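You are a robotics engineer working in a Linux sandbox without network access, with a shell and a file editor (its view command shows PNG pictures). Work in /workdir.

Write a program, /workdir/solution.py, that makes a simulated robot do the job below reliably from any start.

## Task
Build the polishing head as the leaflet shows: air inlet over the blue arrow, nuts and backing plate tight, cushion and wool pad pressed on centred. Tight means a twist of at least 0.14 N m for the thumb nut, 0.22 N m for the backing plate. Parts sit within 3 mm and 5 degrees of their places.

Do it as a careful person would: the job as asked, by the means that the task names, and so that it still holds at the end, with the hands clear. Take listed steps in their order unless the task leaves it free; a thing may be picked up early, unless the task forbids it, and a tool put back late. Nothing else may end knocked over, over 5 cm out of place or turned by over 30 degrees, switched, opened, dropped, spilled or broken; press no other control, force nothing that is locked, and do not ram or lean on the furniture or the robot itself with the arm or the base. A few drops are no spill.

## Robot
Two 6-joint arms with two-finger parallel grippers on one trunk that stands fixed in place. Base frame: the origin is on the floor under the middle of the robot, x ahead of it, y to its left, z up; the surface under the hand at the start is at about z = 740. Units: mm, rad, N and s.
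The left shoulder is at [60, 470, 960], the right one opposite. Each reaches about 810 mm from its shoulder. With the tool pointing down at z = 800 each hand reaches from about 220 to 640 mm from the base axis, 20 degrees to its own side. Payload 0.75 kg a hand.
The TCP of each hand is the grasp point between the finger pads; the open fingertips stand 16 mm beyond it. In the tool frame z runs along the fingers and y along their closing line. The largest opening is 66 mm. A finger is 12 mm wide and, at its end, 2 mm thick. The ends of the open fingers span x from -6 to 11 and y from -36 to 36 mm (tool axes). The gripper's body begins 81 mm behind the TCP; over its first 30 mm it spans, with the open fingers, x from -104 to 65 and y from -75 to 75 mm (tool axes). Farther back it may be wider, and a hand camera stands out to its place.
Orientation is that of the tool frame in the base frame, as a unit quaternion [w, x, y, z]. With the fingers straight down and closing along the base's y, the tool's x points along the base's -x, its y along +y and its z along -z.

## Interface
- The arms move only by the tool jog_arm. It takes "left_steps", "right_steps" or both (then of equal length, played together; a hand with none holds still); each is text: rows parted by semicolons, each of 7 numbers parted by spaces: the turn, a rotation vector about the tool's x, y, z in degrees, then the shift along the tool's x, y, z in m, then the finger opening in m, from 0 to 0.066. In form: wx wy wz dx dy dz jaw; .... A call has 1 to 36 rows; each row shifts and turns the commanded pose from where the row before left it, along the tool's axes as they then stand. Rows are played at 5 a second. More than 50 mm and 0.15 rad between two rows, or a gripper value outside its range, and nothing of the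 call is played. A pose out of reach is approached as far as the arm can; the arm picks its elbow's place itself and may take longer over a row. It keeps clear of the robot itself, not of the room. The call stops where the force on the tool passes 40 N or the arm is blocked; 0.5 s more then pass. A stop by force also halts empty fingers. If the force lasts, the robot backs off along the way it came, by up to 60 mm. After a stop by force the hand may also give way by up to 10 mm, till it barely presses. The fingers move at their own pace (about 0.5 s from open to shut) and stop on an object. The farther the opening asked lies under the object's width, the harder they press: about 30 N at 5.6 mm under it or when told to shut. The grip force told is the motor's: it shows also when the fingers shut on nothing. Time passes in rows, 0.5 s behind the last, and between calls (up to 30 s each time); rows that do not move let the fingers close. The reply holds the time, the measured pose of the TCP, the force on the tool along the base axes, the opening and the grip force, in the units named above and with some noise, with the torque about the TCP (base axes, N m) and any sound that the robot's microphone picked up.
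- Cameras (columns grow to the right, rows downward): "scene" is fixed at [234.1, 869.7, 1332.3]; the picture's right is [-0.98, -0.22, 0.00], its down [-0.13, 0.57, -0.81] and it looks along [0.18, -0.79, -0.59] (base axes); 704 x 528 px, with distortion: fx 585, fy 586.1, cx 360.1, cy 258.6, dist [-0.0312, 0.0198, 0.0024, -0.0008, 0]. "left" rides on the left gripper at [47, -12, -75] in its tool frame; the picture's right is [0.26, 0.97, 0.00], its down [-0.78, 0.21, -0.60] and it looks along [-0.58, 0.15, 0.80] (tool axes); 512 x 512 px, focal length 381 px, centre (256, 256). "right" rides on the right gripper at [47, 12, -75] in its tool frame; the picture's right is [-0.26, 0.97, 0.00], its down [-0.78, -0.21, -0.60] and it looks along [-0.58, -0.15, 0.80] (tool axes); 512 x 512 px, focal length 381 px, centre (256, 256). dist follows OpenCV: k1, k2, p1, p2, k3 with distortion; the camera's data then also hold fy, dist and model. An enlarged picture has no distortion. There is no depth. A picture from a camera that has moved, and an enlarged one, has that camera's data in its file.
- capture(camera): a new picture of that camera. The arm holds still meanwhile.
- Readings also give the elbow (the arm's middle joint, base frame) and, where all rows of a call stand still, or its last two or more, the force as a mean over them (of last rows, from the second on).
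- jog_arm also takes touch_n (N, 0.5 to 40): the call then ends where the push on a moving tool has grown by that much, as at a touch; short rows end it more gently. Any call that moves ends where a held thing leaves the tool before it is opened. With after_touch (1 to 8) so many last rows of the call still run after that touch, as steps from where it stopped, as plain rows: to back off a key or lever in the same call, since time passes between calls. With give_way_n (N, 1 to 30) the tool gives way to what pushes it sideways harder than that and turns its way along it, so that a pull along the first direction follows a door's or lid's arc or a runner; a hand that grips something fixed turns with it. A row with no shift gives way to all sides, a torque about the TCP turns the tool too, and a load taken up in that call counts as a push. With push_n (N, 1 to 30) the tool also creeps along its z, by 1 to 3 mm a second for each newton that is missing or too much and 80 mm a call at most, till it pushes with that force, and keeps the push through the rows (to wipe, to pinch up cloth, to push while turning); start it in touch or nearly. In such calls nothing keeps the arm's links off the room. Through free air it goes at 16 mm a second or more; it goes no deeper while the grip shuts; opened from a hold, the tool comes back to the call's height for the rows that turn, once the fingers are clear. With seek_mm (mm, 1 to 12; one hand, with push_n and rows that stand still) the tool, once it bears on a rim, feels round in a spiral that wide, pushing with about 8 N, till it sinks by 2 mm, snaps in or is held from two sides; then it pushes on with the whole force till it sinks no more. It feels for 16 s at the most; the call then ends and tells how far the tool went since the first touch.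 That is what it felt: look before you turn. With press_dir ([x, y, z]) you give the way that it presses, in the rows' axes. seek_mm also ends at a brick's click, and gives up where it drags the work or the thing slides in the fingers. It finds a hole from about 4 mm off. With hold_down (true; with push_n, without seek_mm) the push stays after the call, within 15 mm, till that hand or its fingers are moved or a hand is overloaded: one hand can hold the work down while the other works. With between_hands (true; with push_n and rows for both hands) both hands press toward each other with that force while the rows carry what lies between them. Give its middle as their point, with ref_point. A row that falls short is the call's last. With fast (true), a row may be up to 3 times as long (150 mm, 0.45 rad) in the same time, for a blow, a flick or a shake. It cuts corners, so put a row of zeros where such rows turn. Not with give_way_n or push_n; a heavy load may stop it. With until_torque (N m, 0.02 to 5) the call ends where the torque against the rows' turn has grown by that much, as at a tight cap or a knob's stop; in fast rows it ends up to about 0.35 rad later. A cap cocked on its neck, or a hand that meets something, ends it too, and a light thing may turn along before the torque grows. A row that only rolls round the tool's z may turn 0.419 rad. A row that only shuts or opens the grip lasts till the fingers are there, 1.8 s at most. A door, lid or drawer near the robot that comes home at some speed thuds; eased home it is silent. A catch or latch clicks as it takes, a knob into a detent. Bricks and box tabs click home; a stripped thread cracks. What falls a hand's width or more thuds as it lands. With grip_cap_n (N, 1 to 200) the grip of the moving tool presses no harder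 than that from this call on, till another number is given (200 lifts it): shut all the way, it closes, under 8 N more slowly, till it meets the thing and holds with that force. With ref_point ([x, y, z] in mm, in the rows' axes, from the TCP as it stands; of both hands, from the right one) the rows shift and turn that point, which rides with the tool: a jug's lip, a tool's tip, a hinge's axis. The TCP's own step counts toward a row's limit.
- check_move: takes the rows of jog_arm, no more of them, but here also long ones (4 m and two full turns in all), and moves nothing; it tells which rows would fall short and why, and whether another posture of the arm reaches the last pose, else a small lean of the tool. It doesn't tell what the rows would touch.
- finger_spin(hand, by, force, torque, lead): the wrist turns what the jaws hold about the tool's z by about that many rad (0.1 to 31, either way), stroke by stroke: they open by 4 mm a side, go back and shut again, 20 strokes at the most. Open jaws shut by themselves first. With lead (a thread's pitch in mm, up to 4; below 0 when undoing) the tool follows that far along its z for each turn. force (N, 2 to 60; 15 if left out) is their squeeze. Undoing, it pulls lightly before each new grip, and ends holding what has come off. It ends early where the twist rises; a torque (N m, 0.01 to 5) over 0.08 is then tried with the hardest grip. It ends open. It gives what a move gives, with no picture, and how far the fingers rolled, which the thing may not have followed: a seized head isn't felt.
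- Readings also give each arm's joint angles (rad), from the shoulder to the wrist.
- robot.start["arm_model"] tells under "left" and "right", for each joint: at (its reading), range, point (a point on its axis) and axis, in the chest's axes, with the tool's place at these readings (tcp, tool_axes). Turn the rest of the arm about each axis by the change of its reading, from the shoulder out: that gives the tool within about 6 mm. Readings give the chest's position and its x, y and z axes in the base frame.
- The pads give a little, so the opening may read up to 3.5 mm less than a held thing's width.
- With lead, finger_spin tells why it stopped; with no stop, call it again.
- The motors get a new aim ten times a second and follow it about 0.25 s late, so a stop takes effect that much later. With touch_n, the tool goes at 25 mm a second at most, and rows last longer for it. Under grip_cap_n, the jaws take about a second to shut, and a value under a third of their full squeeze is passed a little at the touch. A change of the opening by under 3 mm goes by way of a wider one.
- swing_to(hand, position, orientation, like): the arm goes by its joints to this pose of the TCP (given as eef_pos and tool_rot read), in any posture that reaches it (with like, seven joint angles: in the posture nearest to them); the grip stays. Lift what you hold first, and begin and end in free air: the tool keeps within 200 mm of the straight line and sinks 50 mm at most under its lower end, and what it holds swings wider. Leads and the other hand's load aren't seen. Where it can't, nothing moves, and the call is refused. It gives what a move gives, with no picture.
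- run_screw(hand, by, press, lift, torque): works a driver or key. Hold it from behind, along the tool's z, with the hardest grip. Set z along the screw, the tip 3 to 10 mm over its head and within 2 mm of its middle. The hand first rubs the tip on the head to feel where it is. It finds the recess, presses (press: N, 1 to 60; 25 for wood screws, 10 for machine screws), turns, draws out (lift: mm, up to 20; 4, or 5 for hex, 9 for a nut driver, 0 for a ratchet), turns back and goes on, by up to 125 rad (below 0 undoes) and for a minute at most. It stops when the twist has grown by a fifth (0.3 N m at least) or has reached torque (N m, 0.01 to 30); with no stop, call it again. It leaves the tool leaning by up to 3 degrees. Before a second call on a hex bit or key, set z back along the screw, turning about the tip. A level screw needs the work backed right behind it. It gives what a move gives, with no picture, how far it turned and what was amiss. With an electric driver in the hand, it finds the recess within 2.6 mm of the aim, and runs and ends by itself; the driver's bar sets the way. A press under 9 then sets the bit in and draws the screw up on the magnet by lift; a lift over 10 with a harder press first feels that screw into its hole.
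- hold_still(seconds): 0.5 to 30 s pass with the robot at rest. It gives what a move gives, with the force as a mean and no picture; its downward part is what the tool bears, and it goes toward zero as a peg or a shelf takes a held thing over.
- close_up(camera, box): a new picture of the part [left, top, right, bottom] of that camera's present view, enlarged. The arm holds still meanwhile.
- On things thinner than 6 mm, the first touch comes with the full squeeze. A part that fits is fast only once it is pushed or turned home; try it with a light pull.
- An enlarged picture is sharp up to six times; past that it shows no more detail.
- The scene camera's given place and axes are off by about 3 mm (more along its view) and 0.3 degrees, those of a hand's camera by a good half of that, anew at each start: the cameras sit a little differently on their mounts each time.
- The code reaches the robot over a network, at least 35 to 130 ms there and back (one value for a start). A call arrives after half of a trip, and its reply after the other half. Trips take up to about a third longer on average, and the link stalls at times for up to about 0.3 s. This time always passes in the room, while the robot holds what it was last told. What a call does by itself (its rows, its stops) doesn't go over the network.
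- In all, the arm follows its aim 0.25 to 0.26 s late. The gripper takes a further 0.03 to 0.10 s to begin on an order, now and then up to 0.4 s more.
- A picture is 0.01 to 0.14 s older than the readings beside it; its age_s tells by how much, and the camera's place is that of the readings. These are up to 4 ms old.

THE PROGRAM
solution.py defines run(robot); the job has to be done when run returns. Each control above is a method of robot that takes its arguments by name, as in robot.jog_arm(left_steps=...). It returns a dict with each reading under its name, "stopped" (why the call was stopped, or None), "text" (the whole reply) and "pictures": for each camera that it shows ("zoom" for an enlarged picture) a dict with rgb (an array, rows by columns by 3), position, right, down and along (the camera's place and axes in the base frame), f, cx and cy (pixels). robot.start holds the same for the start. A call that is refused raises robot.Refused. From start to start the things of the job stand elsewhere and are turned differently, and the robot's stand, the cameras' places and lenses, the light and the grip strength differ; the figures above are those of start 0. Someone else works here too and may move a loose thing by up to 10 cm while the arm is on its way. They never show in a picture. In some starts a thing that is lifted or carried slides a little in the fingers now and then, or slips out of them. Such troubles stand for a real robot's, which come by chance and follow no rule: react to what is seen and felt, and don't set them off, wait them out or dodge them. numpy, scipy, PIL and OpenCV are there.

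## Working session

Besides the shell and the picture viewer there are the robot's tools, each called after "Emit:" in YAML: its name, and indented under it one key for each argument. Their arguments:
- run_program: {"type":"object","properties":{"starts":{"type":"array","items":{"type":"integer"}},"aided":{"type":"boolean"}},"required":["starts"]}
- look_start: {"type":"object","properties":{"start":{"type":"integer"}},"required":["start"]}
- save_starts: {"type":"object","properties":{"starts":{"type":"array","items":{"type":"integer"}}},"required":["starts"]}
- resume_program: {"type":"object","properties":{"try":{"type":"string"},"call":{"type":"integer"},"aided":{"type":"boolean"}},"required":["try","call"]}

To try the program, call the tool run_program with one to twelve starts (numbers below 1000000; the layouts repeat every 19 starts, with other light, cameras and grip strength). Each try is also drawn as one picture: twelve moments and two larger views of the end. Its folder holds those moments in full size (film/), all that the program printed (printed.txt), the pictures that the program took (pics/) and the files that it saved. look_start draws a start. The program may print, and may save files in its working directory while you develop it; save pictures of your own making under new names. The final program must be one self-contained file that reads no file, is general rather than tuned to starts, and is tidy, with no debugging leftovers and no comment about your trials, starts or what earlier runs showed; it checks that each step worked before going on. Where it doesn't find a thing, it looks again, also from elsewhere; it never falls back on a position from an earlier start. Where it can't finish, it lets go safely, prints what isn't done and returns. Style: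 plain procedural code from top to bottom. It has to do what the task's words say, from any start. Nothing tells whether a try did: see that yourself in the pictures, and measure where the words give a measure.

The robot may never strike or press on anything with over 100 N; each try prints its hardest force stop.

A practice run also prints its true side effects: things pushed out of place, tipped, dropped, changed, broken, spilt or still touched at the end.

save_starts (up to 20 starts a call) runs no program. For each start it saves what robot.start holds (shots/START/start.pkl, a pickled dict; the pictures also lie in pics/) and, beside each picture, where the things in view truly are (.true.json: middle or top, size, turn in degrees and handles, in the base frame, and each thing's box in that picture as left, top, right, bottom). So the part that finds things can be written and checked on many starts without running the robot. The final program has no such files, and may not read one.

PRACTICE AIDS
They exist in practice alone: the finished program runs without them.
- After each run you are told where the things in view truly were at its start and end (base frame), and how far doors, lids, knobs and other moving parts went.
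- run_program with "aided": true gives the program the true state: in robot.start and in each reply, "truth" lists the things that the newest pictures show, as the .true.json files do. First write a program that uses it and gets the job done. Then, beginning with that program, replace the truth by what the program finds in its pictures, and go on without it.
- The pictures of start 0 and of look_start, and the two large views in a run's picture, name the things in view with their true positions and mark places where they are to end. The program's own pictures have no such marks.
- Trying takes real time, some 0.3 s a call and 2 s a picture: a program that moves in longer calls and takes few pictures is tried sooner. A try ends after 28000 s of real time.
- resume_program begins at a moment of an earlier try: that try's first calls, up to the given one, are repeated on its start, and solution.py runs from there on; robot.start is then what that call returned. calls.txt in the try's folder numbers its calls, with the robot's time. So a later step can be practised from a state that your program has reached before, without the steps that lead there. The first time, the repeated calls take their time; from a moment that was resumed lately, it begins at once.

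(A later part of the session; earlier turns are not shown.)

```bash
cd /workdir/dev; cat geo.py head0.py shapes.py arm.py
```

```text
import numpy as np
import cv2
from scipy.spatial.transform import Rotation

UP = np.array([0.0, 0.0, 1.0])
TABLE = 740.0

# ---------------------------------------------------------------- geometry

def pose(R=np.eye(3), p=(0, 0, 0)):
    T = np.eye(4)
    T[:3, :3], T[:3, 3] = R, p
    return T


def rot(v):
    return Rotation.from_rotvec(v).as_matrix()


def rotvec(R):
    return Rotation.from_matrix(R[:3, :3]).as_rotvec()


def rot_z(deg):
    return rot([0, 0, np.radians(deg)])


def shift(x, y, z):
    return pose(p=(x, y, z))


def raised(T, height):
    return shift(0, 0, height) @ T


def inv(T):
    return pose(T[:3, :3].T, -T[:3, :3].T @ T[:3, 3])


def apply(T, P):
    return np.asarray(P, float) @ T[:3, :3].T + T[:3, 3]


def twist(d):
    """Pose from a shift (mm) and a rotation vector (degrees)."""
    return pose(rot(np.radians(d[3:])), d[:3])


def untwist(T):
    return np.r_[T[:3, 3], np.degrees(rotvec(T))]


def norm(v):
    return float(np.linalg.norm(v))


def unit(v):
    return np.asarray(v, float) / np.linalg.norm(v, axis=-1, keepdims=True)


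def wrap(deg, period=360):
    return (deg + period / 2) % period - period / 2


def heading(v):
    return float(np.degrees(np.arctan2(v[1], v[0])))


def upright(T, height):
    """The pose T set level, at this height."""
    return pose(rot_z(heading(T[:3, 0])), [*T[:2, 3], height])


def tilt_of(T):
    return float(np.degrees(np.arccos(min(T[2, 2], 1))))
from scipy.optimize import least_squares
from scipy.spatial import ConvexHull
import pickle
np.set_printoptions(precision=2,suppress=True,linewidth=200)

# ---------------------------------------------------------------- shapes
# A shape holds sample points on its edges, round walls and rolled rims (whose
# outlines depend on the view) and convex solids that hide what lies behind them.

def new_shape():
    return {'points': [], 'tangents': [], 'walls': [], 'rolls': [], 'solids': []}


def add_line(shape, a, b, n):
    a, b = np.array(a, float), np.array(b, float)
    shape['points'].append(a + np.outer((np.arange(n) + 1.0) / (n + 1), b - a))
    shape['tangents'].append(np.tile(unit(b - a), (n, 1)))


def add_outline(shape, corners, z, n):
    for a, b in zip(corners, np.roll(corners, -1, axis=0)):
        add_line(shape, [*a, z], [*b, z], n)


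def add_circle(shape, r, z, n, T=np.eye(4), span=(0, 360)):
    a = np.radians(span[0] + (span[1] - span[0]) * (np.arange(n) + 0.5) / n)
    shape['points'].append(apply(T, np.c_[r * np.cos(a), r * np.sin(a), z + 0 * a]))
    shape['tangents'].append(np.c_[-np.sin(a), np.cos(a), 0 * a] @ T[:3, :3].T)


def add_solid(shape, corners):
    shape['solids'].append(np.unique(ConvexHull(corners).equations.round(6), axis=0))


def add_prism(shape, corners, z0, z1):
    add_solid(shape, [[*c, z] for c in corners for z in (z0, z1)])


def ring(r, n=24):
    a = np.arange(n) * 2 * np.pi / n
    return r * np.c_[np.cos(a), np.sin(a)]


def add_round(shape, r, z0, z1, n, T=np.eye(4)):
    """A cylinder; n points are sampled on each side of its outline."""
    add_solid(shape, apply(T, [[*c, z] for c in ring(r) for z in (z0, z1)]))
    shape['walls'].append((T, r, z0, z1, n))


def box(x0, x1, y0, y1):
    return np.array([[x0, y0], [x1, y0], [x1, y1], [x0, y1]], float)


def add_square(shape, half, straight, z, n):
    """The straight parts of a square with rounded corners."""
    for k in range(4):
        R = rot_z(90 * k)
        add_line(shape, R @ [half, -straight, z], R @ [half, straight, z], n)


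def rounded(corners, r):
    return np.concatenate([c + ring(r, 12) for c in corners])

# ---------------------------------------------------------------- arm model
# Poses are true ones in the base frame unless they are called "read".
# The error terms are: 6 joint offsets (degrees), a twist of the tool,
# 3 sags under the arm's weight, and a shift of the shoulder.

ERROR_MEAN = np.r_[np.zeros(12), 0.7, 0.55, 0.15, np.zeros(3)]
ERROR_SIGMA = np.r_[[2.5] * 6, [1.0] * 3, [0.3] * 3, 0.3, 0.3, 0.1, 1.5, 1.5, 1.5]
JOINTS = [0, 1, 3, 4, 5, 6]
HANDS = ('left', 'right')
TIP = np.array([3.7, 0, 16])  # between the ends of the fingers, in the tool frame
WRIST = np.array([0, 0, -200])
world = {}
arms = {}


def forward(hand, q):
    """Tool pose by the arm model, with each joint's point and axis."""
    arm, T, joints = arms[hand], shift(*world['chest']), []
    for point, axis, angle in zip(arm['points'], arm['axes'], q - arm['at']):
        joints.append((apply(T, point), T[:3, :3] @ axis))
        R = cv2.Rodrigues(axis * angle)[0]
        T = T @ pose(R, point - R @ point)
    return T @ arm['tool'], np.array(joints)


def jacobian(T, joints):
    return np.c_[np.cross(joints[:, 1], T[:3, 3] - joints[:, 0]), joints[:, 1]].T


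def inverse(hand, goal, q):
    for _ in range(30):
        T, joints = forward(hand, q)
        miss = np.r_[goal[:3, 3] - T[:3, 3], 200 * rotvec(goal[:3, :3] @ T[:3, :3].T)]
        if norm(miss) < 0.01:
            break
        J = jacobian(T, joints) * np.c_[[1, 1, 1, 200, 200, 200]]
        step = np.linalg.solve(J.T @ J + 4 * np.eye(6), J.T @ miss)
        q = q + step * min(1, 0.3 / np.abs(step).max())
        q[2] = max(q[2], arms[hand]['straight'] + 0.05)
    return q


def joint_errors(T, joints, error):
    levers = (np.cross(apply(T, [-12, 0, -110]) - joints[:, 0], -UP) * joints[:, 1]).sum(axis=1)
    return np.radians(error[:6] + np.r_[0, error[12:15] / [500, 300, 30], 0, 0] * levers)


def true_from_read(hand, read, q, error):
    T, joints = forward(hand, q)
    bent = forward(hand, q + joint_errors(T, joints, error))[0]
    return shift(*error[15:]) @ bent @ inv(T) @ read @ twist(error[6:12])


def joints_for(hand, goal, q):
    """The joint readings at which the tool truly is at goal."""
    error = arms[hand]['error']
    q = inverse(hand, shift(*-error[15:]) @ goal @ inv(twist(error[6:12])), q)
    return q - joint_errors(*forward(hand, q), error)


def reading(name, hand):
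    return world['reply'][hand + '_' + name]


def read_pose(hand):
    w, x, y, z = reading('tool_rot', hand)
    return pose(Rotation.from_quat([x, y, z, w]).as_matrix(), reading('eef_pos', hand))


def read_joints(hand):
    return inverse(hand, read_pose(hand), np.array(reading('joint angles', hand))[JOINTS])


def tool_pose(hand):
    return true_from_read(hand, read_pose(hand), read_joints(hand), arms[hand]['error'])


def camera_pose(hand):
    return tool_pose(hand) @ arms[hand]['eye']


def picture_pose(pic):
    U, _, V = np.linalg.svd(np.c_[pic['right'], pic['down'], pic['along']])
    return pose(U @ V, pic['position'])


def set_up(robot):
    world.update(robot=robot, reply=robot.start, lenses=robot.start['pictures'], heard='',
                 chest=np.array(robot.start['chest position']))
    for hand, side in zip(HANDS, (1, -1)):
        model = robot.start['arm_model'][hand]
        points, at = np.array(model['point'])[JOINTS], np.array(model['at'])[JOINTS]
        U, _, V = np.linalg.svd(np.array(model['tool_axes']).T)
        bend = np.arccos(unit(points[2] - points[1]) @ unit(points[4] - points[2]))
        arm = arms[hand] = {
            'points': points, 'axes': unit(np.array(model['axis'])[JOINTS]), 'at': at,
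            'tool': pose(U @ V, model['tcp']), 'straight': at[2] - bend, 'side': side,
            'shoulder': points[1] + world['chest'], 'error': ERROR_MEAN.copy(), 'views': [],
            'jaw': 66.0, 'friction': np.zeros(6), 'bias': np.zeros(6)}
        arm['eye'] = inv(read_pose(hand)) @ picture_pose(robot.start['pictures'][hand])
        start_afresh(hand)


def start_afresh(hand):
    """Take the arm's present pose as its aim."""
    q = read_joints(hand)
    arms[hand].update(aim=q, want=q, commanded=forward(hand, q)[0], goal=tool_pose(hand),
                      trim=np.zeros(6), way=np.zeros(6), drag=np.zeros(6))


def tool_at(p, azimuth, tilt):
    """Tool pose with its tip at p and level fingers that lean by tilt towards the azimuth."""
    return pose(rot_z(azimuth) @ rot([0, np.pi - np.radians(tilt), 0]), p) @ shift(*-TIP)


def outward(hand, p):
    return heading(np.asarray(p)[:2] - arms[hand]['shoulder'][:2])


def stretch(hand, T):
    return norm(apply(T, WRIST) - arms[hand]['shoulder'])


def within_reach(hand, T, most=590):
    """The pose T, drawn in towards the shoulder if the arm would be too straight."""
    out = apply(T, WRIST) - arms[hand]['shoulder']
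    excess = norm(out[:2]) - np.sqrt(most ** 2 - out[2] ** 2)
    return shift(*-max(excess, 0) * unit(out[:2]), 0) @ T


# ---------------------------------------------------------------- moving
# The joints trail their aim by their friction, so the aim leads the wanted angle
# by that much; what error is left is trimmed out from the readings.

class Trouble(Exception):
    """A step did not work."""


def call(name, **arguments):
    try:
        reply = getattr(world['robot'], name)(**arguments)
    except world['robot'].Refused as refusal:
        for hand in HANDS:
            start_afresh(hand)
        raise Trouble('%s was refused: %s' % (name, refusal))
    if 'left_eef_pos' in reply:
        world['reply'] = reply
    world['heard'] += ''.join(line for line in reply['text'].split('\n') if 'heard' in line)
    return reply


def send(hand, aims, jaw=None, **options):
    """Send the motors' aim through these joint angles; a new opening of the fingers comes first."""
    arm, rows = arms[hand], []
    if jaw is not None and jaw != arm['jaw']:
        arm['jaw'], aims = jaw, [arm['aim']] + aims
    for q in aims:
        whole = untwist(inv(forward(hand, arm['aim'])[0]) @ forward(hand, q)[0])
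        parts = int(max(norm(whole[:3]) / 42, norm(whole[3:]) / 7.5)) + 1
        for q in np.linspace(arm['aim'], q, parts + 1)[1:]:
            step = inv(arm['commanded']) @ forward(hand, q)[0]
            turn, stride = rotvec(step).round(4), step[:3, 3].round(1)  # rows are played to this fineness
            rows.append(' '.join('%.6f' % v for v in (*np.degrees(turn), *stride / 1000, arm['jaw'] / 1000)))
            arm.update(aim=q, commanded=arm['commanded'] @ pose(rot(turn), stride))
    for first in range(0, len(rows), 36):
        stopped = call('jog_arm', **{hand + '_steps': ';'.join(rows[first:first + 36])}, **options)['stopped']
        if stopped:
            start_afresh(hand)
            raise Trouble('the %s arm was stopped: %s' % (hand, stopped))


def shoulder_load(hand, q):
    """How the shoulder's friction and its sag grow as the arm reaches out."""
    lever = norm(forward(hand, q)[0][:2, 3] - arms[hand]['shoulder'][:2]) / 550
    return np.array([1, min(1.15, 0.25 + 0.8 * lever), 1, 1, 1, 1]), np.array([0, -0.018 * lever, 0, 0, 0, 0])


def aim_for(hand, q):
    arm = arms[hand]
    scale, sag = shoulder_load(hand, q)
    return q + sag + arm['bias'] + arm['trim'] + (0.72 * arm['way'] + 0.28 * arm['drag']) * arm['friction'] * scale


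def note_turning(arm, dq):
    """Most of a joint's friction changes sides at once, the rest as it goes on."""
    arm['way'] = np.where(np.abs(dq) > 0.0006, np.sign(dq), arm['way'])
    arm['drag'] = np.sign(dq) + (arm['drag'] - np.sign(dq)) * np.exp(-np.abs(dq) / 0.01)


def follow(hand, poses, jaw=None, **options):
    arm, aims = arms[hand], []
    for T in poses:
        q = joints_for(hand, within_reach(hand, T, 597), arm['want'])
        note_turning(arm, q - arm['want'])
        arm.update(want=q, goal=T)
        aims.append(aim_for(hand, q))
    send(hand, aims, jaw, **options)


def between(A, B, step):
    turn = rotvec(B[:3, :3] @ A[:3, :3].T)
    n = int(max(norm(B[:3, 3] - A[:3, 3]) / step, norm(turn) / min(0.11, step / 150))) + 1
    return [pose(rot(turn * k / n) @ A[:3, :3], A[:3, 3] + (B[:3, 3] - A[:3, 3]) * k / n)
            for k in range(1, n + 1)]


def move(hand, goal, jaw=None, step=20, **options):
    """A straight move that slows down at its end."""
    poses = [arms[hand]['goal']] + between(arms[hand]['goal'], goal, step)
    return follow(hand, poses[1:-1] + between(poses[-2], goal, step / 3), jaw, **options)


def lean_of(hand, T):
    """The tip's place, the tool's azimuth from the outward direction, and its lean."""
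    tip, azimuth = apply(T, TIP), heading(T[:3, 1]) - 90
    return tip, wrap(azimuth - outward(hand, tip)), np.degrees(np.arctan2(-T[2, 0], -T[2, 2]))


def travel(hand, goal, height, jaw=None):
    """Go up, across with the tip at least this high, and down to the goal."""
    start = arms[hand]['goal']
    (a, turn_a, tilt_a), (b, turn_b, tilt_b) = lean_of(hand, start), lean_of(hand, goal)
    a[2], b[2] = max(a[2], height), max(b[2], height)
    n = int(max(norm(b - a) / 35, abs(turn_b - turn_a) / 6, abs(tilt_b - tilt_a) / 4)) + 2
    across = []
    for k in np.linspace(0, 1, n):
        tip = a + k * (b - a)
        T = tool_at(tip, outward(hand, tip) + turn_a + k * (turn_b - turn_a), tilt_a + k * (tilt_b - tilt_a))
        across.append(within_reach(hand, T))
    down = [across[-1]] + between(across[-1], goal, 18)
    arms[hand]['trim'] = np.zeros(6)
    return follow(hand, between(start, across[0], 22) + across[1:] + down[1:-1] + between(down[-2], goal, 6), jaw)


def miss(hand, point=TIP):
    """Shift of a point of the tool (mm) and turn (degrees) still wanted, in base axes."""
    T, goal = tool_pose(hand), arms[hand]['goal']
    return np.r_[apply(goal, point) - apply(T, point), np.degrees(rotvec(goal[:3, :3] @ T[:3, :3].T))]


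def trim(hand, point, error):
    """Change the aim to take out this error, sparing the joints that stick most."""
    arm = arms[hand]
    T, joints = forward(hand, read_joints(hand))
    scale = np.array([0.15, 0.15, 0.7, 0.35, 0.35, 0.35])
    J = jacobian(T @ shift(*point), joints) * np.c_[[1, 1, 1, 57.3, 57.3, 57.3]] / scale[:, None]
    freedom = np.array([4, 5, 8, 10, 10, 20]) * 1e-3
    for _ in range(2):
        dq = np.linalg.solve(J.T @ J + np.diag(freedom ** -2.0), J.T @ (error / scale))
        stuck = (dq * arm['way'] < 0) & (np.abs(dq) < 0.3 * arm['friction'])
        freedom[stuck] = 1e-6
    note_turning(arm, dq)
    arm['trim'] = np.clip(arm['trim'] + 0.8 * dq, -0.06, 0.06)


def settle(hand, point=TIP, side=0.4, height=1.0, turn=0.8, tries=8):
    """Work the tool onto its goal in free air."""
    for _ in range(tries):
        error = miss(hand, point)
        if norm(error[:2]) < side and abs(error[2]) < height and norm(error[3:]) < turn:
            return True
        trim(hand, point, error)
        send(hand, [aim_for(hand, arms[hand]['want'])] * 2)
    return False


def measure_friction(hand):
    """Swing each joint to and fro a little and see how far it trails."""
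    arm, lags = arms[hand], []
    for way in (-1, 1, -1, 1, -1):
        send(hand, [arm['want'] + way * 0.05 * k for k in (-0.4, 0.1, 0.5, 0.75, 0.9, 1)])
        lags.append(arm['aim'] - read_joints(hand))
    ahead, back = np.mean(lags[1::2], axis=0), np.mean(lags[2::2], axis=0)
    scale, sag = shoulder_load(hand, arm['want'])
    friction = np.maximum(ahead - back, 0) / 2 / scale
    arm.update(friction=np.minimum(friction, [0.006, 0.03, 0.015, 0.003, 0.003, 0.004]),
               bias=(ahead + back) / 2 - sag, trim=np.zeros(6), way=np.ones(6), drag=np.ones(6))
    log('friction', 1000 * friction, 1000 * arm['bias'])
    follow(hand, [arm['goal']] * 2)


def set_jaw(hand, jaw, **options):
    send(hand, [arms[hand]['aim']], jaw, **options)
    return reading('grip_width', hand)
```

```bash
cd /workdir/dev; cat plan.py job.py
```

```text
# ---------------------------------------------------------------- planning the grasps
# width: across the grip; wall: the heights between which the fingers can hold it;
# turn: the period of its symmetry; entry: how far over its seat it meets the work;
# solids: upright cylinders (x, y, r, top) that bound it.

KINDS = {
    'motor': dict(width=23.0, wall=(57.7, 76), height=97, turn=360, entry=8,
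                  solids=[(0, 0, 23, 58), (0, 0, 12, 78), (0, 0, 4, 96.5), (32, 0, 9, 37)]),
    'clamp': dict(width=33.5, wall=(6, 19), height=19, turn=120, entry=20,
                  solids=[(0, 0, 31, 6), (0, 0, 17, 19)] + [(*hole * 0.8, 19, 6) for hole in STUDS]),
    'nut': dict(width=19.8, wall=(0, 13), height=14, turn=0, entry=6.3, solids=[(0, 0, 10, 14)]),
    'guard': dict(width=58.0, wall=(0, 17), height=17, turn=0, entry=19.5, solids=[(0, 0, 29, 17)]),
    'plate': dict(width=51.4, wall=(13, 29), height=30, turn=0, entry=11, solids=[(0, 0, 26, 30)]),
    'cushion': dict(width=52.0, wall=(0, 11), height=12, turn=0, entry=2, solids=[(0, 0, 26, 12)]),
    'pad': dict(width=57.5, wall=(0, 13), height=18, turn=0, entry=2, solids=[(0, 0, 29, 18)]),
}
# The parts in the leaflet's order, with where each is set down in the mounting flange's frame.
SEATS = ([('motor', pose(rot_z(180), [0, 0, 11])), ('clamp', shift(0, 0, 68.7))]
         + [('nut', shift(*stud, 80.7)) for stud in STUDS]
         + [('guard', shift(0, 0, 88.7)), ('plate', shift(0, 0, 96.6)),
            ('cushion', shift(0, 0, 121.7)), ('pad', shift(0, 0, 133.7))])
FLANGE_SOLIDS = ([(0, 0, 65, 18)] + [(x, y, 26, 18) for x, y in box(-47, 47, -47, 47)]
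                 + [(x, y, 3, STUD_TOP) for x, y in STUDS])
TILTS = np.array([0, 4, 8, 12, 16, 20, 24, 28, 32, 36, 39, 42, 45, 48, 52])
AZIMUTHS = np.arange(0, 360, 10)


def opening(kind):
    return min(66, KINDS[kind]['width'] + 16)


def grasp_pose(kind, p, azimuth, tilt, gap=2.2):
    """Tool pose that grips a thing standing at p deeply, with this gap under the fingertips."""
    low, high = KINDS[kind]['wall']
    height = low + gap + 5.2 * np.sin(np.radians(tilt))
    past = 0.6 * (high - height) * np.tan(np.radians(tilt))
    return tool_at(p + rot_z(azimuth) @ [past, 0, height], azimuth, tilt)


def over_tips(kind):
    """How far a gripped thing stands up between the fingers."""
    return KINDS[kind]['height'] - KINDS[kind]['wall'][0] - 2


def obstacles(without=None):
    """All things but one as upright cylinders (x, y, r, top)."""
    things = [(world['flange'], FLANGE_SOLIDS)]
    things += [(part['pose'], KINDS[part['kind']]['solids']) for part in world['parts']
               if part is not without and part['pose'] is not None]
    return np.array([[*apply(T, [x, y, 0])[:2], r, T[2, 3] + top] for T, solids in things for x, y, r, top in solids])


def in_the_way(part):
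    return np.r_[obstacles(part), world['furniture']]


def distance_to(points, solids):
    """Least distance of each set of points from the cylinders."""
    aside = np.hypot(points[..., :1] - solids[:, 0], points[..., 1:2] - solids[:, 1]) - solids[:, 2]
    return np.maximum(aside, points[..., 2:] - solids[:, 3]).min(axis=(-1, -2), initial=99)


def clearance(poses, jaw, solids):
    """How far the hand stays from the cylinders at each of these tool poses."""
    pieces = hand_corners(jaw)
    R, p = poses[..., :3, :3], poses[..., None, :3, 3]
    points = [np.linspace(*np.reshape(corners, (-1, 4, 3))[:2], 5).reshape(-1, 3) for corners in pieces[:2]]
    points += [np.linspace(c[4:], np.roll(c[4:], 1, axis=0), 2, endpoint=False).reshape(-1, 3) for c in pieces]
    room = distance_to(np.concatenate(points) @ R.swapaxes(-1, -2) + p, solids)
    rims = [[x + dx, y + dy, top] for x, y, r, top in solids if r < 24 and top > p[..., 2].min() - 15
            for dx, dy in ring(r, 6 if r < 5 else 14)]
    if rims:
        rims = (np.array(rims) - p) @ R
        for planes in bulk(pieces)['solids']:
            room = np.minimum(room, (rims @ planes[:, :3].T + planes[:, 3]).max(axis=-1).min(axis=-1))
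    return room


def posture_costs(hand, poses, care):
    """What speaks against these tool poses: an arm too straight or too low, or a wrist too straight."""
    out = (poses @ np.r_[WRIST, 1])[..., :3] - arms[hand]['shoulder']
    reach = np.linalg.norm(out, axis=-1)
    slope, fold = np.arcsin(out[..., 2] / reach), np.arccos(np.minimum(reach / 606, 1))
    ahead = (unit(out[..., :2]) * poses[..., :2, 2]).sum(axis=-1)
    bend = ahead * np.sin(slope - fold) - poses[..., 2, 2] * np.cos(slope - fold)
    upper_arm = slope + fold + np.radians(arms[hand]['error'][1])
    return (care * (np.maximum(reach - 555, 0) / 15) ** 2 + (np.maximum(0.55 - bend, 0) / 0.12) ** 2
            + (np.maximum(0.23 - upper_arm, 0) / 0.03) ** 2
            + 500.0 * ((reach > 593) | (reach < 200) | (upper_arm < 0.15) | (bend < 0.3)))


def grasp_costs(kind, p, solids, jaw, care, margin, gap=2.2, azimuths=AZIMUTHS):
    """What speaks against each grasp (hand, tilt, azimuth) of a thing standing at p."""
    poses = np.array([[grasp_pose(kind, np.zeros(3), 0, tilt, gap)] for tilt in TILTS])
    poses = shift(*p) @ np.array([pose(rot_z(azimuth)) for azimuth in azimuths]) @ poses
    room = clearance(poses, jaw, solids[np.linalg.norm(solids[:, :2] - p[:2], axis=1) - solids[:, 2] < 220])
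    cost = 3 * np.maximum(1 - room / margin, 0) ** 2 + 10 * np.clip(1.5 - room, 0, 9)
    cost = cost + care * (TILTS[:, None] / 24) ** 2
    turns = [np.abs(wrap(azimuths - outward(hand, p))) for hand in HANDS]
    return np.array([cost + posture_costs(hand, poses, care) + (turn / 110) ** 2 + 500.0 * (turn > 150)
                     for hand, turn in zip(HANDS, turns)])


def plan_strokes(part):
    """Hand, tilt and the two azimuths between which the fingers can swing round a screwed part."""
    kind, azimuths = part['kind'], np.arange(0, 360, 4)
    costs = grasp_costs(kind, part['pose'][:3, 3], in_the_way(part), KINDS[kind]['width'] + 7, 0.6, 4, 4.5, azimuths)
    worst = np.maximum.accumulate([np.roll(costs, -k, axis=-1) for k in range(51)])[3:]
    total = worst + 400 / azimuths[3:51, None, None, None]
    total[:, HANDS.index(world['working'])] -= 1
    span, hand, tilt, first = np.unravel_index(total.argmin(), total.shape)
    return HANDS[hand], TILTS[tilt], azimuths[first], azimuths[first] + azimuths[3 + span]


def free_spots(part, solids):
    """Places on the table, in front of the robot, where the part may be set down."""
    spots = [np.array([x, y, world['flange'][2, 3]]) for x in (320, 380, 440) for y in range(-240, 241, 60)]
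    radius = max(norm(solid[:2]) + solid[2] for solid in KINDS[part['kind']]['solids'])
    return [spot for spot in spots if distance_to(spot[None], solids * [1, 1, 1, 9]) > radius + 20]


def plan_leg(part):
    """The next carry: hand, tilt, azimuth at the pick, turn on the way, and spot (None for the seat)."""
    kind, solids, seat = part['kind'], in_the_way(part), world['flange'] @ part['seat']
    places = [part['pose'][:3, 3]] + free_spots(part, solids)
    costs = np.array([grasp_costs(kind, p, solids, opening(kind), 0.3, 10) for p in places]
                     + [grasp_costs(kind, seat[:3, 3], solids, KINDS[kind]['width'] + 7, 1.0, 6)])
    n = len(AZIMUTHS)
    legs = np.array([(costs[:-1, None] + np.roll(costs, -turn, axis=-1)).min(axis=(2, 3, 4))
                     for turn in range(n)]).transpose(1, 2, 0) + 3
    legs[:, 0] = np.inf
    wanted = heading(seat[:3, 0]) - heading(part['pose'][:3, 0])
    left = np.full((len(costs), n), np.inf)  # cost still to come, by place and turn made so far
    left[-1] = np.where(np.abs(wrap(AZIMUTHS - wanted, KINDS[kind]['turn'] or 10)) <= 5, 0, np.inf)
    for _ in range(2):
        left[:-1] = np.array([(legs + np.roll(left, -made, axis=1)).min(axis=(1, 2)) for made in range(n)]).T
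    to, turn = np.unravel_index((legs[0] + left).argmin(), left.shape)
    both = costs[0] + np.roll(costs[to], -turn, axis=-1)
    hand, tilt, azimuth = np.unravel_index(both.argmin(), both.shape)
    return dict(hand=HANDS[hand], tilt=TILTS[tilt], azimuth=AZIMUTHS[azimuth], turn=AZIMUTHS[turn],
                spot=places[to] if to < len(places) else None, cost=(legs[0] + left).min())

# ---------------------------------------------------------------- picking and placing

GRIP = shift(*TIP) @ shift(0, 0, -4)  # where the fingers hold a part, in the tool frame


def safe_height(kind=None):
    """Height of the fingertips at which they, and what they hold, pass over all parts."""
    return obstacles()[:, 3].max() + 25 + (KINDS[kind]['wall'][0] + 10 if kind else 0)


def park(hand):
    side = arms[hand]['side']
    travel(hand, tool_at([270, side * 620, world['chest'][2] + 40], side * 35, 0), world['chest'][2], 66)


def use(hand):
    """Make this hand the working one, with the other out of its way."""
    if world['working'] != hand:
        park(world['working'])
    world['working'] = hand


def scenery(without):
    parts = [part for part in world['parts'] if part is not without and part['pose'] is not None]
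    return [(SHAPES['flange'], world['flange'])] + shapes_of(parts, np.eye(4))


def built(without):
    """The mounting flange and the parts on it, as a group."""
    return alone('flange') + [(SHAPES[part['kind']], part['seat']) for part in world['parts']
                              if part['seated'] and part is not without]


def grips(hand, kind):
    return arms[hand]['jaw'] == 0 and abs(reading('grip_width', hand) + 1.3 - KINDS[kind]['width']) < 3


def step_to(hand, T, point):
    trim(hand, point, miss(hand, point) * [1, 1, 0.5, 1, 1, 1])
    follow(hand, [T])


def rise(hand, height, jaw=None):
    move(hand, raised(arms[hand]['goal'], height), jaw, step=9)


def reach_down(hand, goal):
    """Take the open fingers down round a part; they must not land on anything."""
    for T in between(arms[hand]['goal'], goal, 5):
        step_to(hand, T, TIP)
        log('   reach', miss(hand), reading('force', hand))
        if miss(hand)[2] < -5:
            raise Trouble('the fingers landed on something')


def see_work(hand, part, T):
    """Where the mounting flange is, seen past the part at T."""
    for reach in (4, 15):
        seen = look(hand, built(part), world['flange'], [reach, reach, 3, 0.4, 0.4, reach / 6], reach,
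                    [(SHAPES[part['kind']], T)])
        if seen['score'] > 0.4:
            return seen['pose']
    raise Trouble('the work is not where it was')


def see_held(hand, part):
    """Find how the part lies in the fingers; it may have slid or turned between them."""
    kind = part['kind']
    group = [(SHAPES[kind], inv(GRIP) @ part['held'])]
    slides = [(0, 0, z, 0, pitch, 0) for z in (0, 4, 8) for pitch in range(-20, 21, 5)]
    for sigma, reach, trials, least in (([2, 2, 2, 3, 3, 3], 3, [(0,) * 6], 0.55), ([8, 2, 8, 3, 15, 4], 8, slides, 0.4)):
        if not grips(hand, kind):
            raise Trouble('the %s is not in the fingers' % kind)
        seen = look(hand, group, tool_pose(hand) @ GRIP, sigma, reach, trials=trials)
        if seen['score'] > least:
            part['held'] = inv(tool_pose(hand)) @ seen['pose'] @ group[0][1]
            log('held', kind, seen['score'], reading('grip_width', hand), untwist(inv(tool_pose(hand) @ GRIP) @ seen['pose']))
            return
    raise Trouble('the %s lies badly in the fingers' % kind)


def see_seated(hand, part):
    """The pose of a part on the work, and how far that is from its seat (mm and degrees)."""
    W = see_work(hand, part, world['flange'] @ part['seat'])
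    seen = look(hand, alone(part['kind']), W @ part['seat'], [3, 3, 5, 3, 3, 3], 5, [(s, W @ A) for s, A in built(part)])
    error = untwist(inv(W @ part['seat']) @ seen['pose'])
    log('seated', part['kind'], seen['score'], error, near_truth(part))
    if seen['score'] < 0.4:
        raise Trouble('the %s is not on its seat' % part['kind'])
    return seen['pose'], error


def pick(hand, part, azimuth, tilt):
    kind = part['kind']
    above = over_tips(kind)
    travel(hand, raised(grasp_pose(kind, part['pose'][:3, 3], azimuth, tilt), above + 20), safe_height(), opening(kind))
    seen = look(hand, alone(kind), part['pose'], [10, 10, 1.5, 0.3, 0.3, 3], 10, scenery(part),
                [(0, 0, z, 0, 0, 0) for z in (-4, -2, 0, 2, 4)])
    log('pick', kind, seen['score'], untwist(inv(part['pose']) @ seen['pose']))
    if seen['score'] < 0.45 or norm(seen['pose'][:2, 3] - part['pose'][:2, 3]) > 9:
        raise Trouble('the %s is not where it was' % kind)
    part['pose'] = seen['pose']
    grasp = grasp_pose(kind, part['pose'][:3, 3], azimuth, tilt)
    move(hand, raised(grasp, above + 6), step=10)
    settle(hand, side=1.5, height=3, turn=1.5, tries=4)
    reach_down(hand, grasp)
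    settle(hand, side=1.2, height=1.2, turn=1.2, tries=4)
    log('grasp', miss(hand))
    set_jaw(hand, 0)
    log('width', reading('grip_width', hand), reading('gripper_force', hand), miss(hand))
    if not grips(hand, kind):
        raise Trouble('the fingers missed the ' + kind)
    part['held'] = inv(tool_pose(hand)) @ part['pose']
    rise(hand, 25)
    see_held(hand, part)


def set_down(hand, part, T, entry, push):
    """Lower the held part towards the pose T until it bears; tells how far over T it came to rest."""
    point, goal, forces = part['held'][:3, 3], T @ inv(part['held']), []
    height = entry + 12
    move(hand, raised(goal, height), step=10)
    while height > -6 - push:
        error = miss(hand, point)
        gap = height - error[2] - entry
        height -= 0.5 if 0 < gap < 3.5 and norm(error[:2]) > 0.6 else 1.5 if gap < 8 else 3
        step_to(hand, raised(goal, height), point)
        forces.append(reading('force', hand)[2])
        log('   low', height, miss(hand, point), reading('force', hand))
        if len(forces) > 3 and forces[-1] > np.median(forces[1:8]) + push:
            break
    log('rest', part['kind'], height - miss(hand, point)[2])
    return height - miss(hand, point)[2]


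def ease_off(hand):
    """Stop pressing, and stay where the tool has come to rest."""
    arms[hand]['trim'] *= 0.5
    rise(hand, -miss(hand)[2])


def let_go(hand, part):
    """Open the fingers a little and lift them clear of the part."""
    part['held'] = None
    set_jaw(hand, KINDS[part['kind']]['width'] + 8)
    log('open', miss(hand), reading('force', hand))
    rise(hand, over_tips(part['kind']) + 12 + max(0, -miss(hand)[2]))


def put_on_table(hand, part, T):
    travel(hand, raised(T @ inv(part['held']), 25), safe_height(part['kind']))
    see_held(hand, part)
    set_down(hand, part, T, 0, 4)
    ease_off(hand)
    part['pose'] = T
    let_go(hand, part)


def put_on_work(hand, part):
    """Line the held part up with its seat by eye, and lower it; where it catches, try a little aside."""
    kind, entry = part['kind'], KINDS[part['kind']]['entry']
    clings = kind in ('cushion', 'pad')
    travel(hand, raised(world['flange'] @ part['seat'] @ inv(part['held']), entry + 20), safe_height(kind))
    for aside in [(0, 0), (0, 0), *ring(0.9, 4)]:
        see_held(hand, part)
        W = see_work(hand, part, tool_pose(hand) @ part['held'])
        world['heard'] = ''
        rest = set_down(hand, part, shift(*aside, 0) @ W @ part['seat'], entry, 9 if clings else 6)
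        if clings and 'snap' in world['heard']:
            break
        ease_off(hand)
        if not clings and rest < entry - 3.5:
            break
        rise(hand, entry + 20 - rest)
    else:
        raise Trouble('the %s does not go on' % kind)
    let_go(hand, part)
    T, error = see_seated(hand, part)
    if norm(error[:3]) > 2.8 or norm(error[3:]) > 4.5:
        raise Trouble('the %s sits badly' % kind)
    part.update(pose=world['flange'] @ part['seat'], seated=True)


def carry(part):
    """Bring a part to its seat; it is set down on the way where it needs another grip or the other hand."""
    period = KINDS[part['kind']]['turn']
    for _ in range(4):
        leg = plan_leg(part)
        log('LEG', part['kind'], leg)
        use(leg['hand'])
        pick(leg['hand'], part, leg['azimuth'], leg['tilt'])
        yaw = heading(part['pose'][:3, 0]) + leg['turn']
        if leg['spot'] is None:
            turn = yaw - heading((world['flange'] @ part['seat'])[:3, 0])
            part['seat'] = part['seat'] @ pose(rot_z(period * round(turn / period) if period else turn))
            return put_on_work(leg['hand'], part)
        put_on_table(leg['hand'], part, pose(rot_z(yaw), leg['spot']))
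    raise Trouble('no way was found to carry the ' + part['kind'])


def back_off():
    """After a failed step: put back what the hand still holds, and take the hand up."""
    hand = world['working']
    call('hold_still', seconds=1.0)
    for part in world['parts']:
        if part['held'] is not None and grips(hand, part['kind']):
            T = upright(part['pose'], part['pose'][2, 3])
            travel(hand, raised(T @ inv(part['held']), 25), safe_height(part['kind']))
            set_down(hand, part, T, 0, 4)
            ease_off(hand)
        part['held'] = None
    if arms[hand]['jaw'] == 0:
        set_jaw(hand, min(66, reading('grip_width', hand) + 9))
    rise(hand, max(0, safe_height() - apply(tool_pose(hand), TIP)[2]))


def mount(part):
    if part['pose'] is None:
        find_parts()
    if part['pose'] is None:
        raise Trouble('the %s was not found' % part['kind'])
    try:
        carry(part)
    except Trouble:
        back_off()
        part['pose'] = None
        raise
```

```bash
cd /workdir/dev; cat screw.py main.py dbg.py see.py x2.py mk.sh sub.py
```

```text
# ---------------------------------------------------------------- screwing
# The fingers swing round the part's upright axis, so the tool may lean where
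# the arm can't reach it from straight above. A post holds what the swings need.
# free: turns that are made in long strokes; step: degrees between readings of the twist
# after them; twist: the reading that counts as tight, with room for the wrist's friction.

THREADS = {'nut': dict(pitch=1.0, free=5.4, step=10, twist=0.23), 'plate': dict(pitch=1.25, free=3.3, step=7, twist=0.34)}


def swing(post, azimuth, jaw, drop=0.0):
    n = int(abs(azimuth - post['azimuth']) / (7 - post['tilt'] / 10)) + 1
    follow(post['hand'], [grasp_pose(post['kind'], post['place'] - k * drop * UP,
                                     post['azimuth'] + k * (azimuth - post['azimuth']), post['tilt'], 4.5)
                          for k in np.linspace(0, 1, n + 1)[1:]], jaw)
    post.update(azimuth=azimuth, place=post['place'] - drop * UP)


def take_post(part):
    """Bring the open fingers round a part on its thread."""
    hand, tilt, end, start = plan_strokes(part)
    kind = part['kind']
    log('POST', kind, hand, tilt, end, start)
    use(hand)
    travel(hand, raised(grasp_pose(kind, part['pose'][:3, 3], start, tilt, 4.5), 22), safe_height(), KINDS[kind]['width'] + 6)
    T, error = see_seated(hand, part)
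    reach_down(hand, grasp_pose(kind, T[:3, 3], start, tilt, 4.5))
    return dict(hand=hand, kind=kind, tilt=tilt, start=start, end=end, azimuth=start, place=T[:3, 3], high=error[2])


def turn(post, part, degrees):
    """Turn the part on clockwise; tells the twist that the wrist then feels."""
    hand, kind = post['hand'], post['kind']
    drop = degrees / 360 * THREADS[kind]['pitch']
    swing(post, post['azimuth'] - degrees, 0, drop)
    if not grips(hand, kind):
        raise Trouble('the fingers slipped off the ' + kind)
    part.update(turns=part['turns'] + degrees / 360, seat=raised(part['seat'], -drop), pose=raised(part['pose'], -drop))
    twist = -np.dot(reading('torque', hand), read_pose(hand)[:3, 2]) / np.cos(np.radians(post['tilt']))
    log('  turn', part['turns'], post['azimuth'], 'w', reading('grip_width', hand), 'T', twist, miss(hand), reading('force', hand), near_truth(part))
    return twist


def swing_back(post):
    swing(post, post['start'], KINDS[post['kind']]['width'] + 6)
    settle(post['hand'], side=1.5, height=1.5, turn=2, tries=3)


def run_down(part):
    """Turn the part on in long strokes till it is nearly home."""
    post, thread = take_post(part), THREADS[part['kind']]
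    while part['turns'] < thread['free'] - 0.05:
        if post['azimuth'] != post['start']:
            swing_back(post)
        turn(post, part, min(post['start'] - post['end'], 360 * (thread['free'] - part['turns'])))
    let_go(post['hand'], part)


def tighten(part):
    """Turn the part on in short steps till the twist stays high or starts to prise the fingers apart."""
    post, thread = take_post(part), THREADS[part['kind']]
    twists, widths = [0], []
    for _ in range(800 // thread['step']):
        if post['azimuth'] - thread['step'] < post['end']:
            swing_back(post)
            twists, widths = [0], []
        twists.append(turn(post, part, thread['step']))
        widths.append(reading('grip_width', post['hand']))
        prised = widths[-1] > min(widths) + 0.5 and max(twists) > 0.8 * thread['twist']
        if prised or min(twists[-2:]) > thread['twist'] or twists[-1] > thread['twist'] + 0.06:
            return let_go(post['hand'], part)
    raise Trouble('the %s does not get tight' % part['kind'])

# ---------------------------------------------------------------- the job

def survey():
    """Find the work, learn how each arm's readings are off, and find the parts."""
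    find_flange()
    for hand in sorted(HANDS, key=lambda hand: hand != world['working']):
        calibrate(hand)
    find_parts(len(HANDS) * len(VIEWS))


def persist(action, *arguments, tries=5):
    for left in reversed(range(tries)):
        try:
            return action(*arguments)
        except Trouble as trouble:
            print('Setback:', trouble)
            log('TROUBLE', trouble)
            back_off()
            if not left:
                raise


def run(robot):
    set_up(robot)
    parts = [dict(kind=kind, seat=seat, pose=None, held=None, seated=False, turns=0) for kind, seat in SEATS]
    world.update(parts=parts, working='right', flange=shift(0, 0, TABLE), furniture=np.zeros((0, 4)),
                 bare=np.zeros(CELLS.shape[:2], bool))
    motor, clamp, *nuts, guard, plate, cushion, pad = parts
    steps = [('ready the %s hand' % hand, wake, hand) for hand in HANDS] + [('find the parts', survey)]
    steps += [('put on the ' + part['kind'], mount, part) for part in (motor, clamp, *nuts)]
    steps += [('run a nut down', run_down, nut) for nut in nuts]
    steps += [('tighten a nut', tighten, nut) for nut in 2 * nuts[::-1]]
    steps += [('put on the guard', mount, guard), ('put on the plate', mount, plate),
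              ('run the plate down', run_down, plate), ('tighten the plate', tighten, plate),
              ('press on the cushion', mount, cushion), ('press on the pad', mount, pad)]
    steps = resumed(robot, steps)
    try:
        while steps:
            checkpoint(steps)
            persist(*steps[0][1:])
            steps.pop(0)
        print('The polishing head is built.')
    except Trouble as trouble:
        print('Gave up, as %s. Not done: %s.' % (trouble, ', '.join(dict.fromkeys(step[0] for step in steps))))
    final_snap()
    try:
        park(world['working'])
    except Trouble as trouble:
        print('The hand is not parked:', trouble)

# ---- dev only
import time,traceback,sys
RECORD=[]
NAMES={'air motor':'motor','clamp flange':'clamp','thumb nut':'nut','splash guard':'guard','backing plate':'plate','foam cushion':'cushion','small wool pad':'pad'}
FITS=[0]; LOG=[]; SAVE=[True]; RESUME=None; STOP_AT=None
def truth_pose(t):
    p=np.array([*t['centre'][:2],740.]); a=0
    if t['name']=='air motor': a=t['yaw']-90; p-=rot_z(a)@[8.5,0,0]
    if t['name']=='clamp flange': a=t['yaw']+90; p-=rot_z(a)@[10,0,0]
    return pose(rot_z(a),p)
def note_fit(pic,group,fit,prior,blockers):
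    FITS[0]+=1; T=fit['pose']; d=untwist(inv(prior)@T)
    LOG.append('     fit %d call %d %.2f n%d %s'%(FITS[0],CALLS[0],fit['score'],fit['count'],d))
    kinds=lambda g:[(next((k for k in SHAPES if SHAPES[k] is s),'hand'),A) for s,A in g]
    RECORD.append(dict(n=FITS[0],group=kinds(group),blockers=kinds(blockers),prior=prior,fit=fit['pose'],score=fit['score'],jaw=reading('grip_width',world['working']),camera=camera_pose(world['working']),flange=world['flange'],truth=world.get('truth'),by=sys._getframe(2).f_code.co_name))
    if SAVE[0]:
        im=(255*(pic['rgb'][:,:,::-1]/255.)**.7).astype(np.uint8).copy()
        P,D=edge_samples(group,T); ok=in_view(pic,group,T,P,blockers)
        for p in pixels(pic,apply(T,P[ok])): cv2.circle(im,(int(p[0]*16),int(p[1]*16)),14,(0,255,0),-1,cv2.LINE_AA,4)
        cv2.putText(im,'%d %.2f n%d'%(FITS[0],fit['score'],fit['count']),(4,500),0,.6,(0,255,255),2)
        cv2.imwrite('fit%03d.jpg'%FITS[0],im,[cv2.IMWRITE_JPEG_QUALITY,80])
def log(*a):
    LOG.append('%.0f '%world['reply']['t']+' '.join(str(np.round(x,2)) if isinstance(x,(float,np.ndarray)) else str(x) for x in a))
def dump():
    pickle.dump(RECORD,open('fits.pkl','wb'))
    open('log.txt','w').write('\n'.join(LOG)+'\n')
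def checkpoint(steps):
    pickle.dump((arms,{k:v for k,v in world.items() if k not in('robot','reply','lenses')},{c:{k:(v if k!='rgb' else v.shape) for k,v in p.items() if k not in('features','oriented')} for c,p in world['lenses'].items()},len(steps),CALLS[0]),open('ck_%02d.pkl'%len(steps),'wb'))
    log('STEP',len(steps),steps[0][0],'calls',CALLS[0],'cpu %.0f'%time.process_time())
    if STOP_AT==len(steps): raise Trouble('dev stop')
def resumed(robot,steps):
    if not RESUME: return steps
    a,w,l,n,CALLS[0]=pickle.load(open(RESUME,'rb')); arms.update(a); mine=world['parts']
    for p,q in zip(mine,w.pop('parts')): p.update(q)
    for p in l.values(): p['rgb']=np.zeros(p['rgb'],np.uint8)
    world.update(w); world.update(robot=robot,reply=robot.start,lenses=l)
    return steps[-n:]
_set_up=set_up
def set_up(robot):
    if RESUME: world.update(robot=robot,reply=robot.start)
    else: _set_up(robot)
CALLS=[0]
_call=call
def call(name,**a):
    r=_call(name,**a); CALLS[0]+=1
    if r.get('stopped'): log('STOPPED',name,r['stopped'],reading('grip_width',world['working']),apply(tool_pose(world['working']),TIP))
    for line in r['text'].split('\n'):
        if 'sound' in line.lower() or 'heard' in line.lower(): log('SOUND',line)
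    if 'truth' in r: world['truth']=r['truth']
    return r
def truth(name): return [(t['centre'],{k:t[k] for k in t if k not in('name','centre','size','box','handles')}) for t in world.get('truth',[]) if NAMES.get(t['name'])==name]
def snap(name,p,half=90):
    lens=world['lenses']['scene']; C=inv(picture_pose(lens))
    z=enlarged('scene',apply(C,[np.array(p)+[x,y,z] for x in(-half,half) for y in(-half,half) for z in(0,2*half)]))
    cv2.imwrite('snap_%s.jpg'%name,(255*(z['rgb'][:,:,::-1]/255.)**.7).astype(np.uint8))
def final_snap():
    park(world['working']); snap('end',world['flange'][:3,3],70)
def near_truth(part):
    p=(world['flange']@part['seat'])[:2,3]
    return [(t[0],t[1].get('yaw'),t[1].get('tilt')) for t in truth(part['kind']) if norm(np.array(t[0][:2])-p)<25]
_run=run
def run(robot):
    try: _run(robot)
    except Exception: LOG.append(traceback.format_exc()); raise
    finally: dump()

# ---------------------------------------------------------------- looking with a hand

def picture(camera):
    call('hold_still', seconds=0.5)
    return call('capture', camera=camera)['pictures'][camera]


def enlarged(camera, P):
    """A close-up round the points P, which are given in the camera's frame."""
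    lens = world['lenses'][camera]
    u = pixels(lens, P)
    full = np.array(lens['rgb'].shape[1::-1])
    low, high = np.clip(u.min(axis=0), 0, full), np.clip(u.max(axis=0), 0, full)
    size = np.clip(((high - low) / full).max(), 0.17, 1) * full
    corner = np.clip((low + high - size) / 2, 0, full - size)
    return call('close_up', camera=camera, box=[int(v) for v in (*corner, *(corner + size))])['pictures']['zoom']


def alone(kind):
    return [(SHAPES[kind], np.eye(4))]


def shapes_of(parts, frame):
    return [(SHAPES[part['kind']], inv(frame) @ part['pose']) for part in parts]


def look(hand, group, T, sigma, reach, others=(), trials=((0,) * 6,)):
    """Fit a group that is expected at T in a close-up; others are things that may hide it."""
    call('hold_still', seconds=0.5)
    camera = camera_pose(hand)
    prior = inv(camera) @ T
    P = edge_samples(group, prior)[0]
    P = apply(prior, P[::5])
    pic = enlarged(hand, np.concatenate([P + [dx, dy, 0] for dx, dy in ring(reach + 3, 4)]))
    blockers = [(bulk(hand_corners(reading('grip_width', hand))[:2]), inv(arms[hand]['eye']))]
    blockers += [(shape, inv(camera) @ A) for shape, A in others]
    fit = fit_pose(pic, group, prior, sigma, blockers, reach, trials)
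    note_fit(pic, group, fit, prior, blockers)
    return {'pose': camera @ fit['pose'], 'score': fit['score'] * min(1, fit['count'] / 40),
            'pic': pic, 'camera': camera}


def view_pose(hand, p, azimuth, tilt, distance):
    """Tool pose from which the hand's camera sees p a little above the fingertips."""
    T = tool_at(np.zeros(3), azimuth, tilt)
    camera = T @ arms[hand]['eye']
    return shift(*(p - apply(camera, unit([0, -0.15, 1]) * distance))) @ T


# ---------------------------------------------------------------- calibration

def find_eye(hand):
    """Where the hand's camera truly sits, from the open fingers in its picture."""
    arm = arms[hand]
    fit = fit_pose(picture(hand), [(finger_edges(reading('grip_width', hand)), np.eye(4))],
                   inv(arm['eye']), [2, 2, 2, 0.2, 0.2, 0.2], reach=4)
    if fit['score'] > 0.4:
        arm['eye'] = inv(fit['pose'])
    return fit['score'] > 0.4


def fit_errors():
    """Fit the arms' error terms and the mounting flange's place to all views of it."""
    def misses(x):
        W, out = pose(rot_z(x[3]), x[:3]), [[(x[2] - TABLE) / 3]]
        for hand, error in zip(HANDS, x[4:].reshape(2, -1)):
            out.append((error - ERROR_MEAN) / ERROR_SIGMA)
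            for read, q, seen in arms[hand]['views']:
                out.append(untwist(inv(true_from_read(hand, read, q, error)) @ W @ seen) / ([0.7] * 3 + [0.15] * 3))
        return np.concatenate(out)

    W = world['flange']
    x = np.r_[W[:3, 3], heading(W[:3, 0]), arms['left']['error'], arms['right']['error']]
    x = least_squares(misses, x, x_scale='jac', max_nfev=6).x
    log('calib', x[:4], np.sqrt(np.mean(misses(x) ** 2)))
    world['flange'] = pose(rot_z(x[3]), x[:3])
    for hand, error in zip(HANDS, x[4:].reshape(2, -1)):
        arms[hand]['error'] = error
        arms[hand]['goal'] = tool_pose(hand)


def wake(hand):
    """Learn the arm's friction and its camera's place, high over the table."""
    use(hand)
    p = [430, arms[hand]['side'] * 180, TABLE + 250]
    travel(hand, tool_at(p, outward(hand, p), 0), p[2], 66)
    measure_friction(hand)
    for turn in (0, 40, -40):
        travel(hand, tool_at(p, outward(hand, p) + turn, 0), p[2])
        if find_eye(hand):
            return
    raise Trouble('the %s camera does not show its fingers' % hand)


def calibrate(hand):
    """Look at the mounting flange from several sides to learn how the readings are off."""
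    arm, group = arms[hand], alone('flange')
    use(hand)
    for turn, tilt, distance in ((0, 10, 330), (-50, 0, 300), (-60, 25, 260), (0, 25, 260),
                                 (60, 25, 260), (50, 0, 300), (0, -10, 250), (0, 0, 230)):
        W = world['flange']
        T = view_pose(hand, apply(W, [0, 0, 30]), outward(hand, W[:3, 3]) + turn, tilt, distance)
        travel(hand, within_reach(hand, raised(T, max(0, TABLE + 160 - T[2, 3])), 580), TABLE + 140)
        reach, trials = 15, [(0,) * 6]
        if not arm['views']:
            reach, trials = 70, [(0, 0, z, 0, 0, yaw) for yaw in (-9, -6, -3, 0, 3, 6, 9) for z in (-10, 10)]
        seen = look(hand, group, W, [50, 50, 50, 8, 8, 8], reach, trials=trials)
        if seen['score'] < 0.55 or reach > 15:
            seen = look(hand, group, seen['pose'], [50, 50, 50, 8, 8, 8], 5)
        if seen['score'] > 0.5:
            arm['views'].append((read_pose(hand), read_joints(hand), inv(seen['pose']) @ tool_pose(hand)))
            fit_errors()
    if len(arm['views']) < 4:
        raise Trouble('the %s hand could not see the mounting flange well' % hand)
def run_down(part): pass
def tighten(part): pass
SEATS[-2:]=[(k,raised(T,4.9)) for k,T in SEATS[-2:]]
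_find_parts=find_parts
def find_parts(*a):
    _find_parts(*a)
    for p in world['parts']:
        if p['pose'] is None: log('MISSING',p['kind'],truth(p['kind']))
_views=views
def views(rounds): return _views(1 if any(p['pose'] is not None for p in world['parts']) or world.get('found') else rounds)
_mount=mount
def mount(part):
    world['found']=True
    if part['pose'] is None and part.get('tries',0)>=2: world['gone']=True; return
    part['tries']=part.get('tries',0)+1
    if world.get('gone'):
        if part['pose'] is None: return
        leg=plan_leg(part); use(leg['hand']); log('LEG',part['kind'],leg)
        try: pick(leg['hand'],part,leg['azimuth'],leg['tilt']); put_on_table(leg['hand'],part,upright(part['pose'],part['pose'][2,3]))
        except Trouble: back_off(); part['pose']=None; raise
    else: _mount(part)
#!/bin/bash
# usage: mk.sh ['python line' ...]   (extra lines are appended, e.g. RESUME='...')
cd /workdir/dev; cat geo.py head0.py shapes.py fit.py models.py arm.py plan.py see.py survey.py job.py screw.py main.py dbg.py > ../solution.py
for l in "$@"; do echo "$l" >> ../solution.py; done
python3 -m py_compile ../solution.py
def sub(f,a,b):
    s=open(f).read(); assert s.count(a)==1,(f,a,s.count(a)); open(f,'w').write(s.replace(a,b))
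def cut(f,a,b,new):
    s=open(f).read(); i=s.index(a); j=s.index(b,i+1) if b else len(s); open(f,'w').write(s[:i]+new+s[j:])
```

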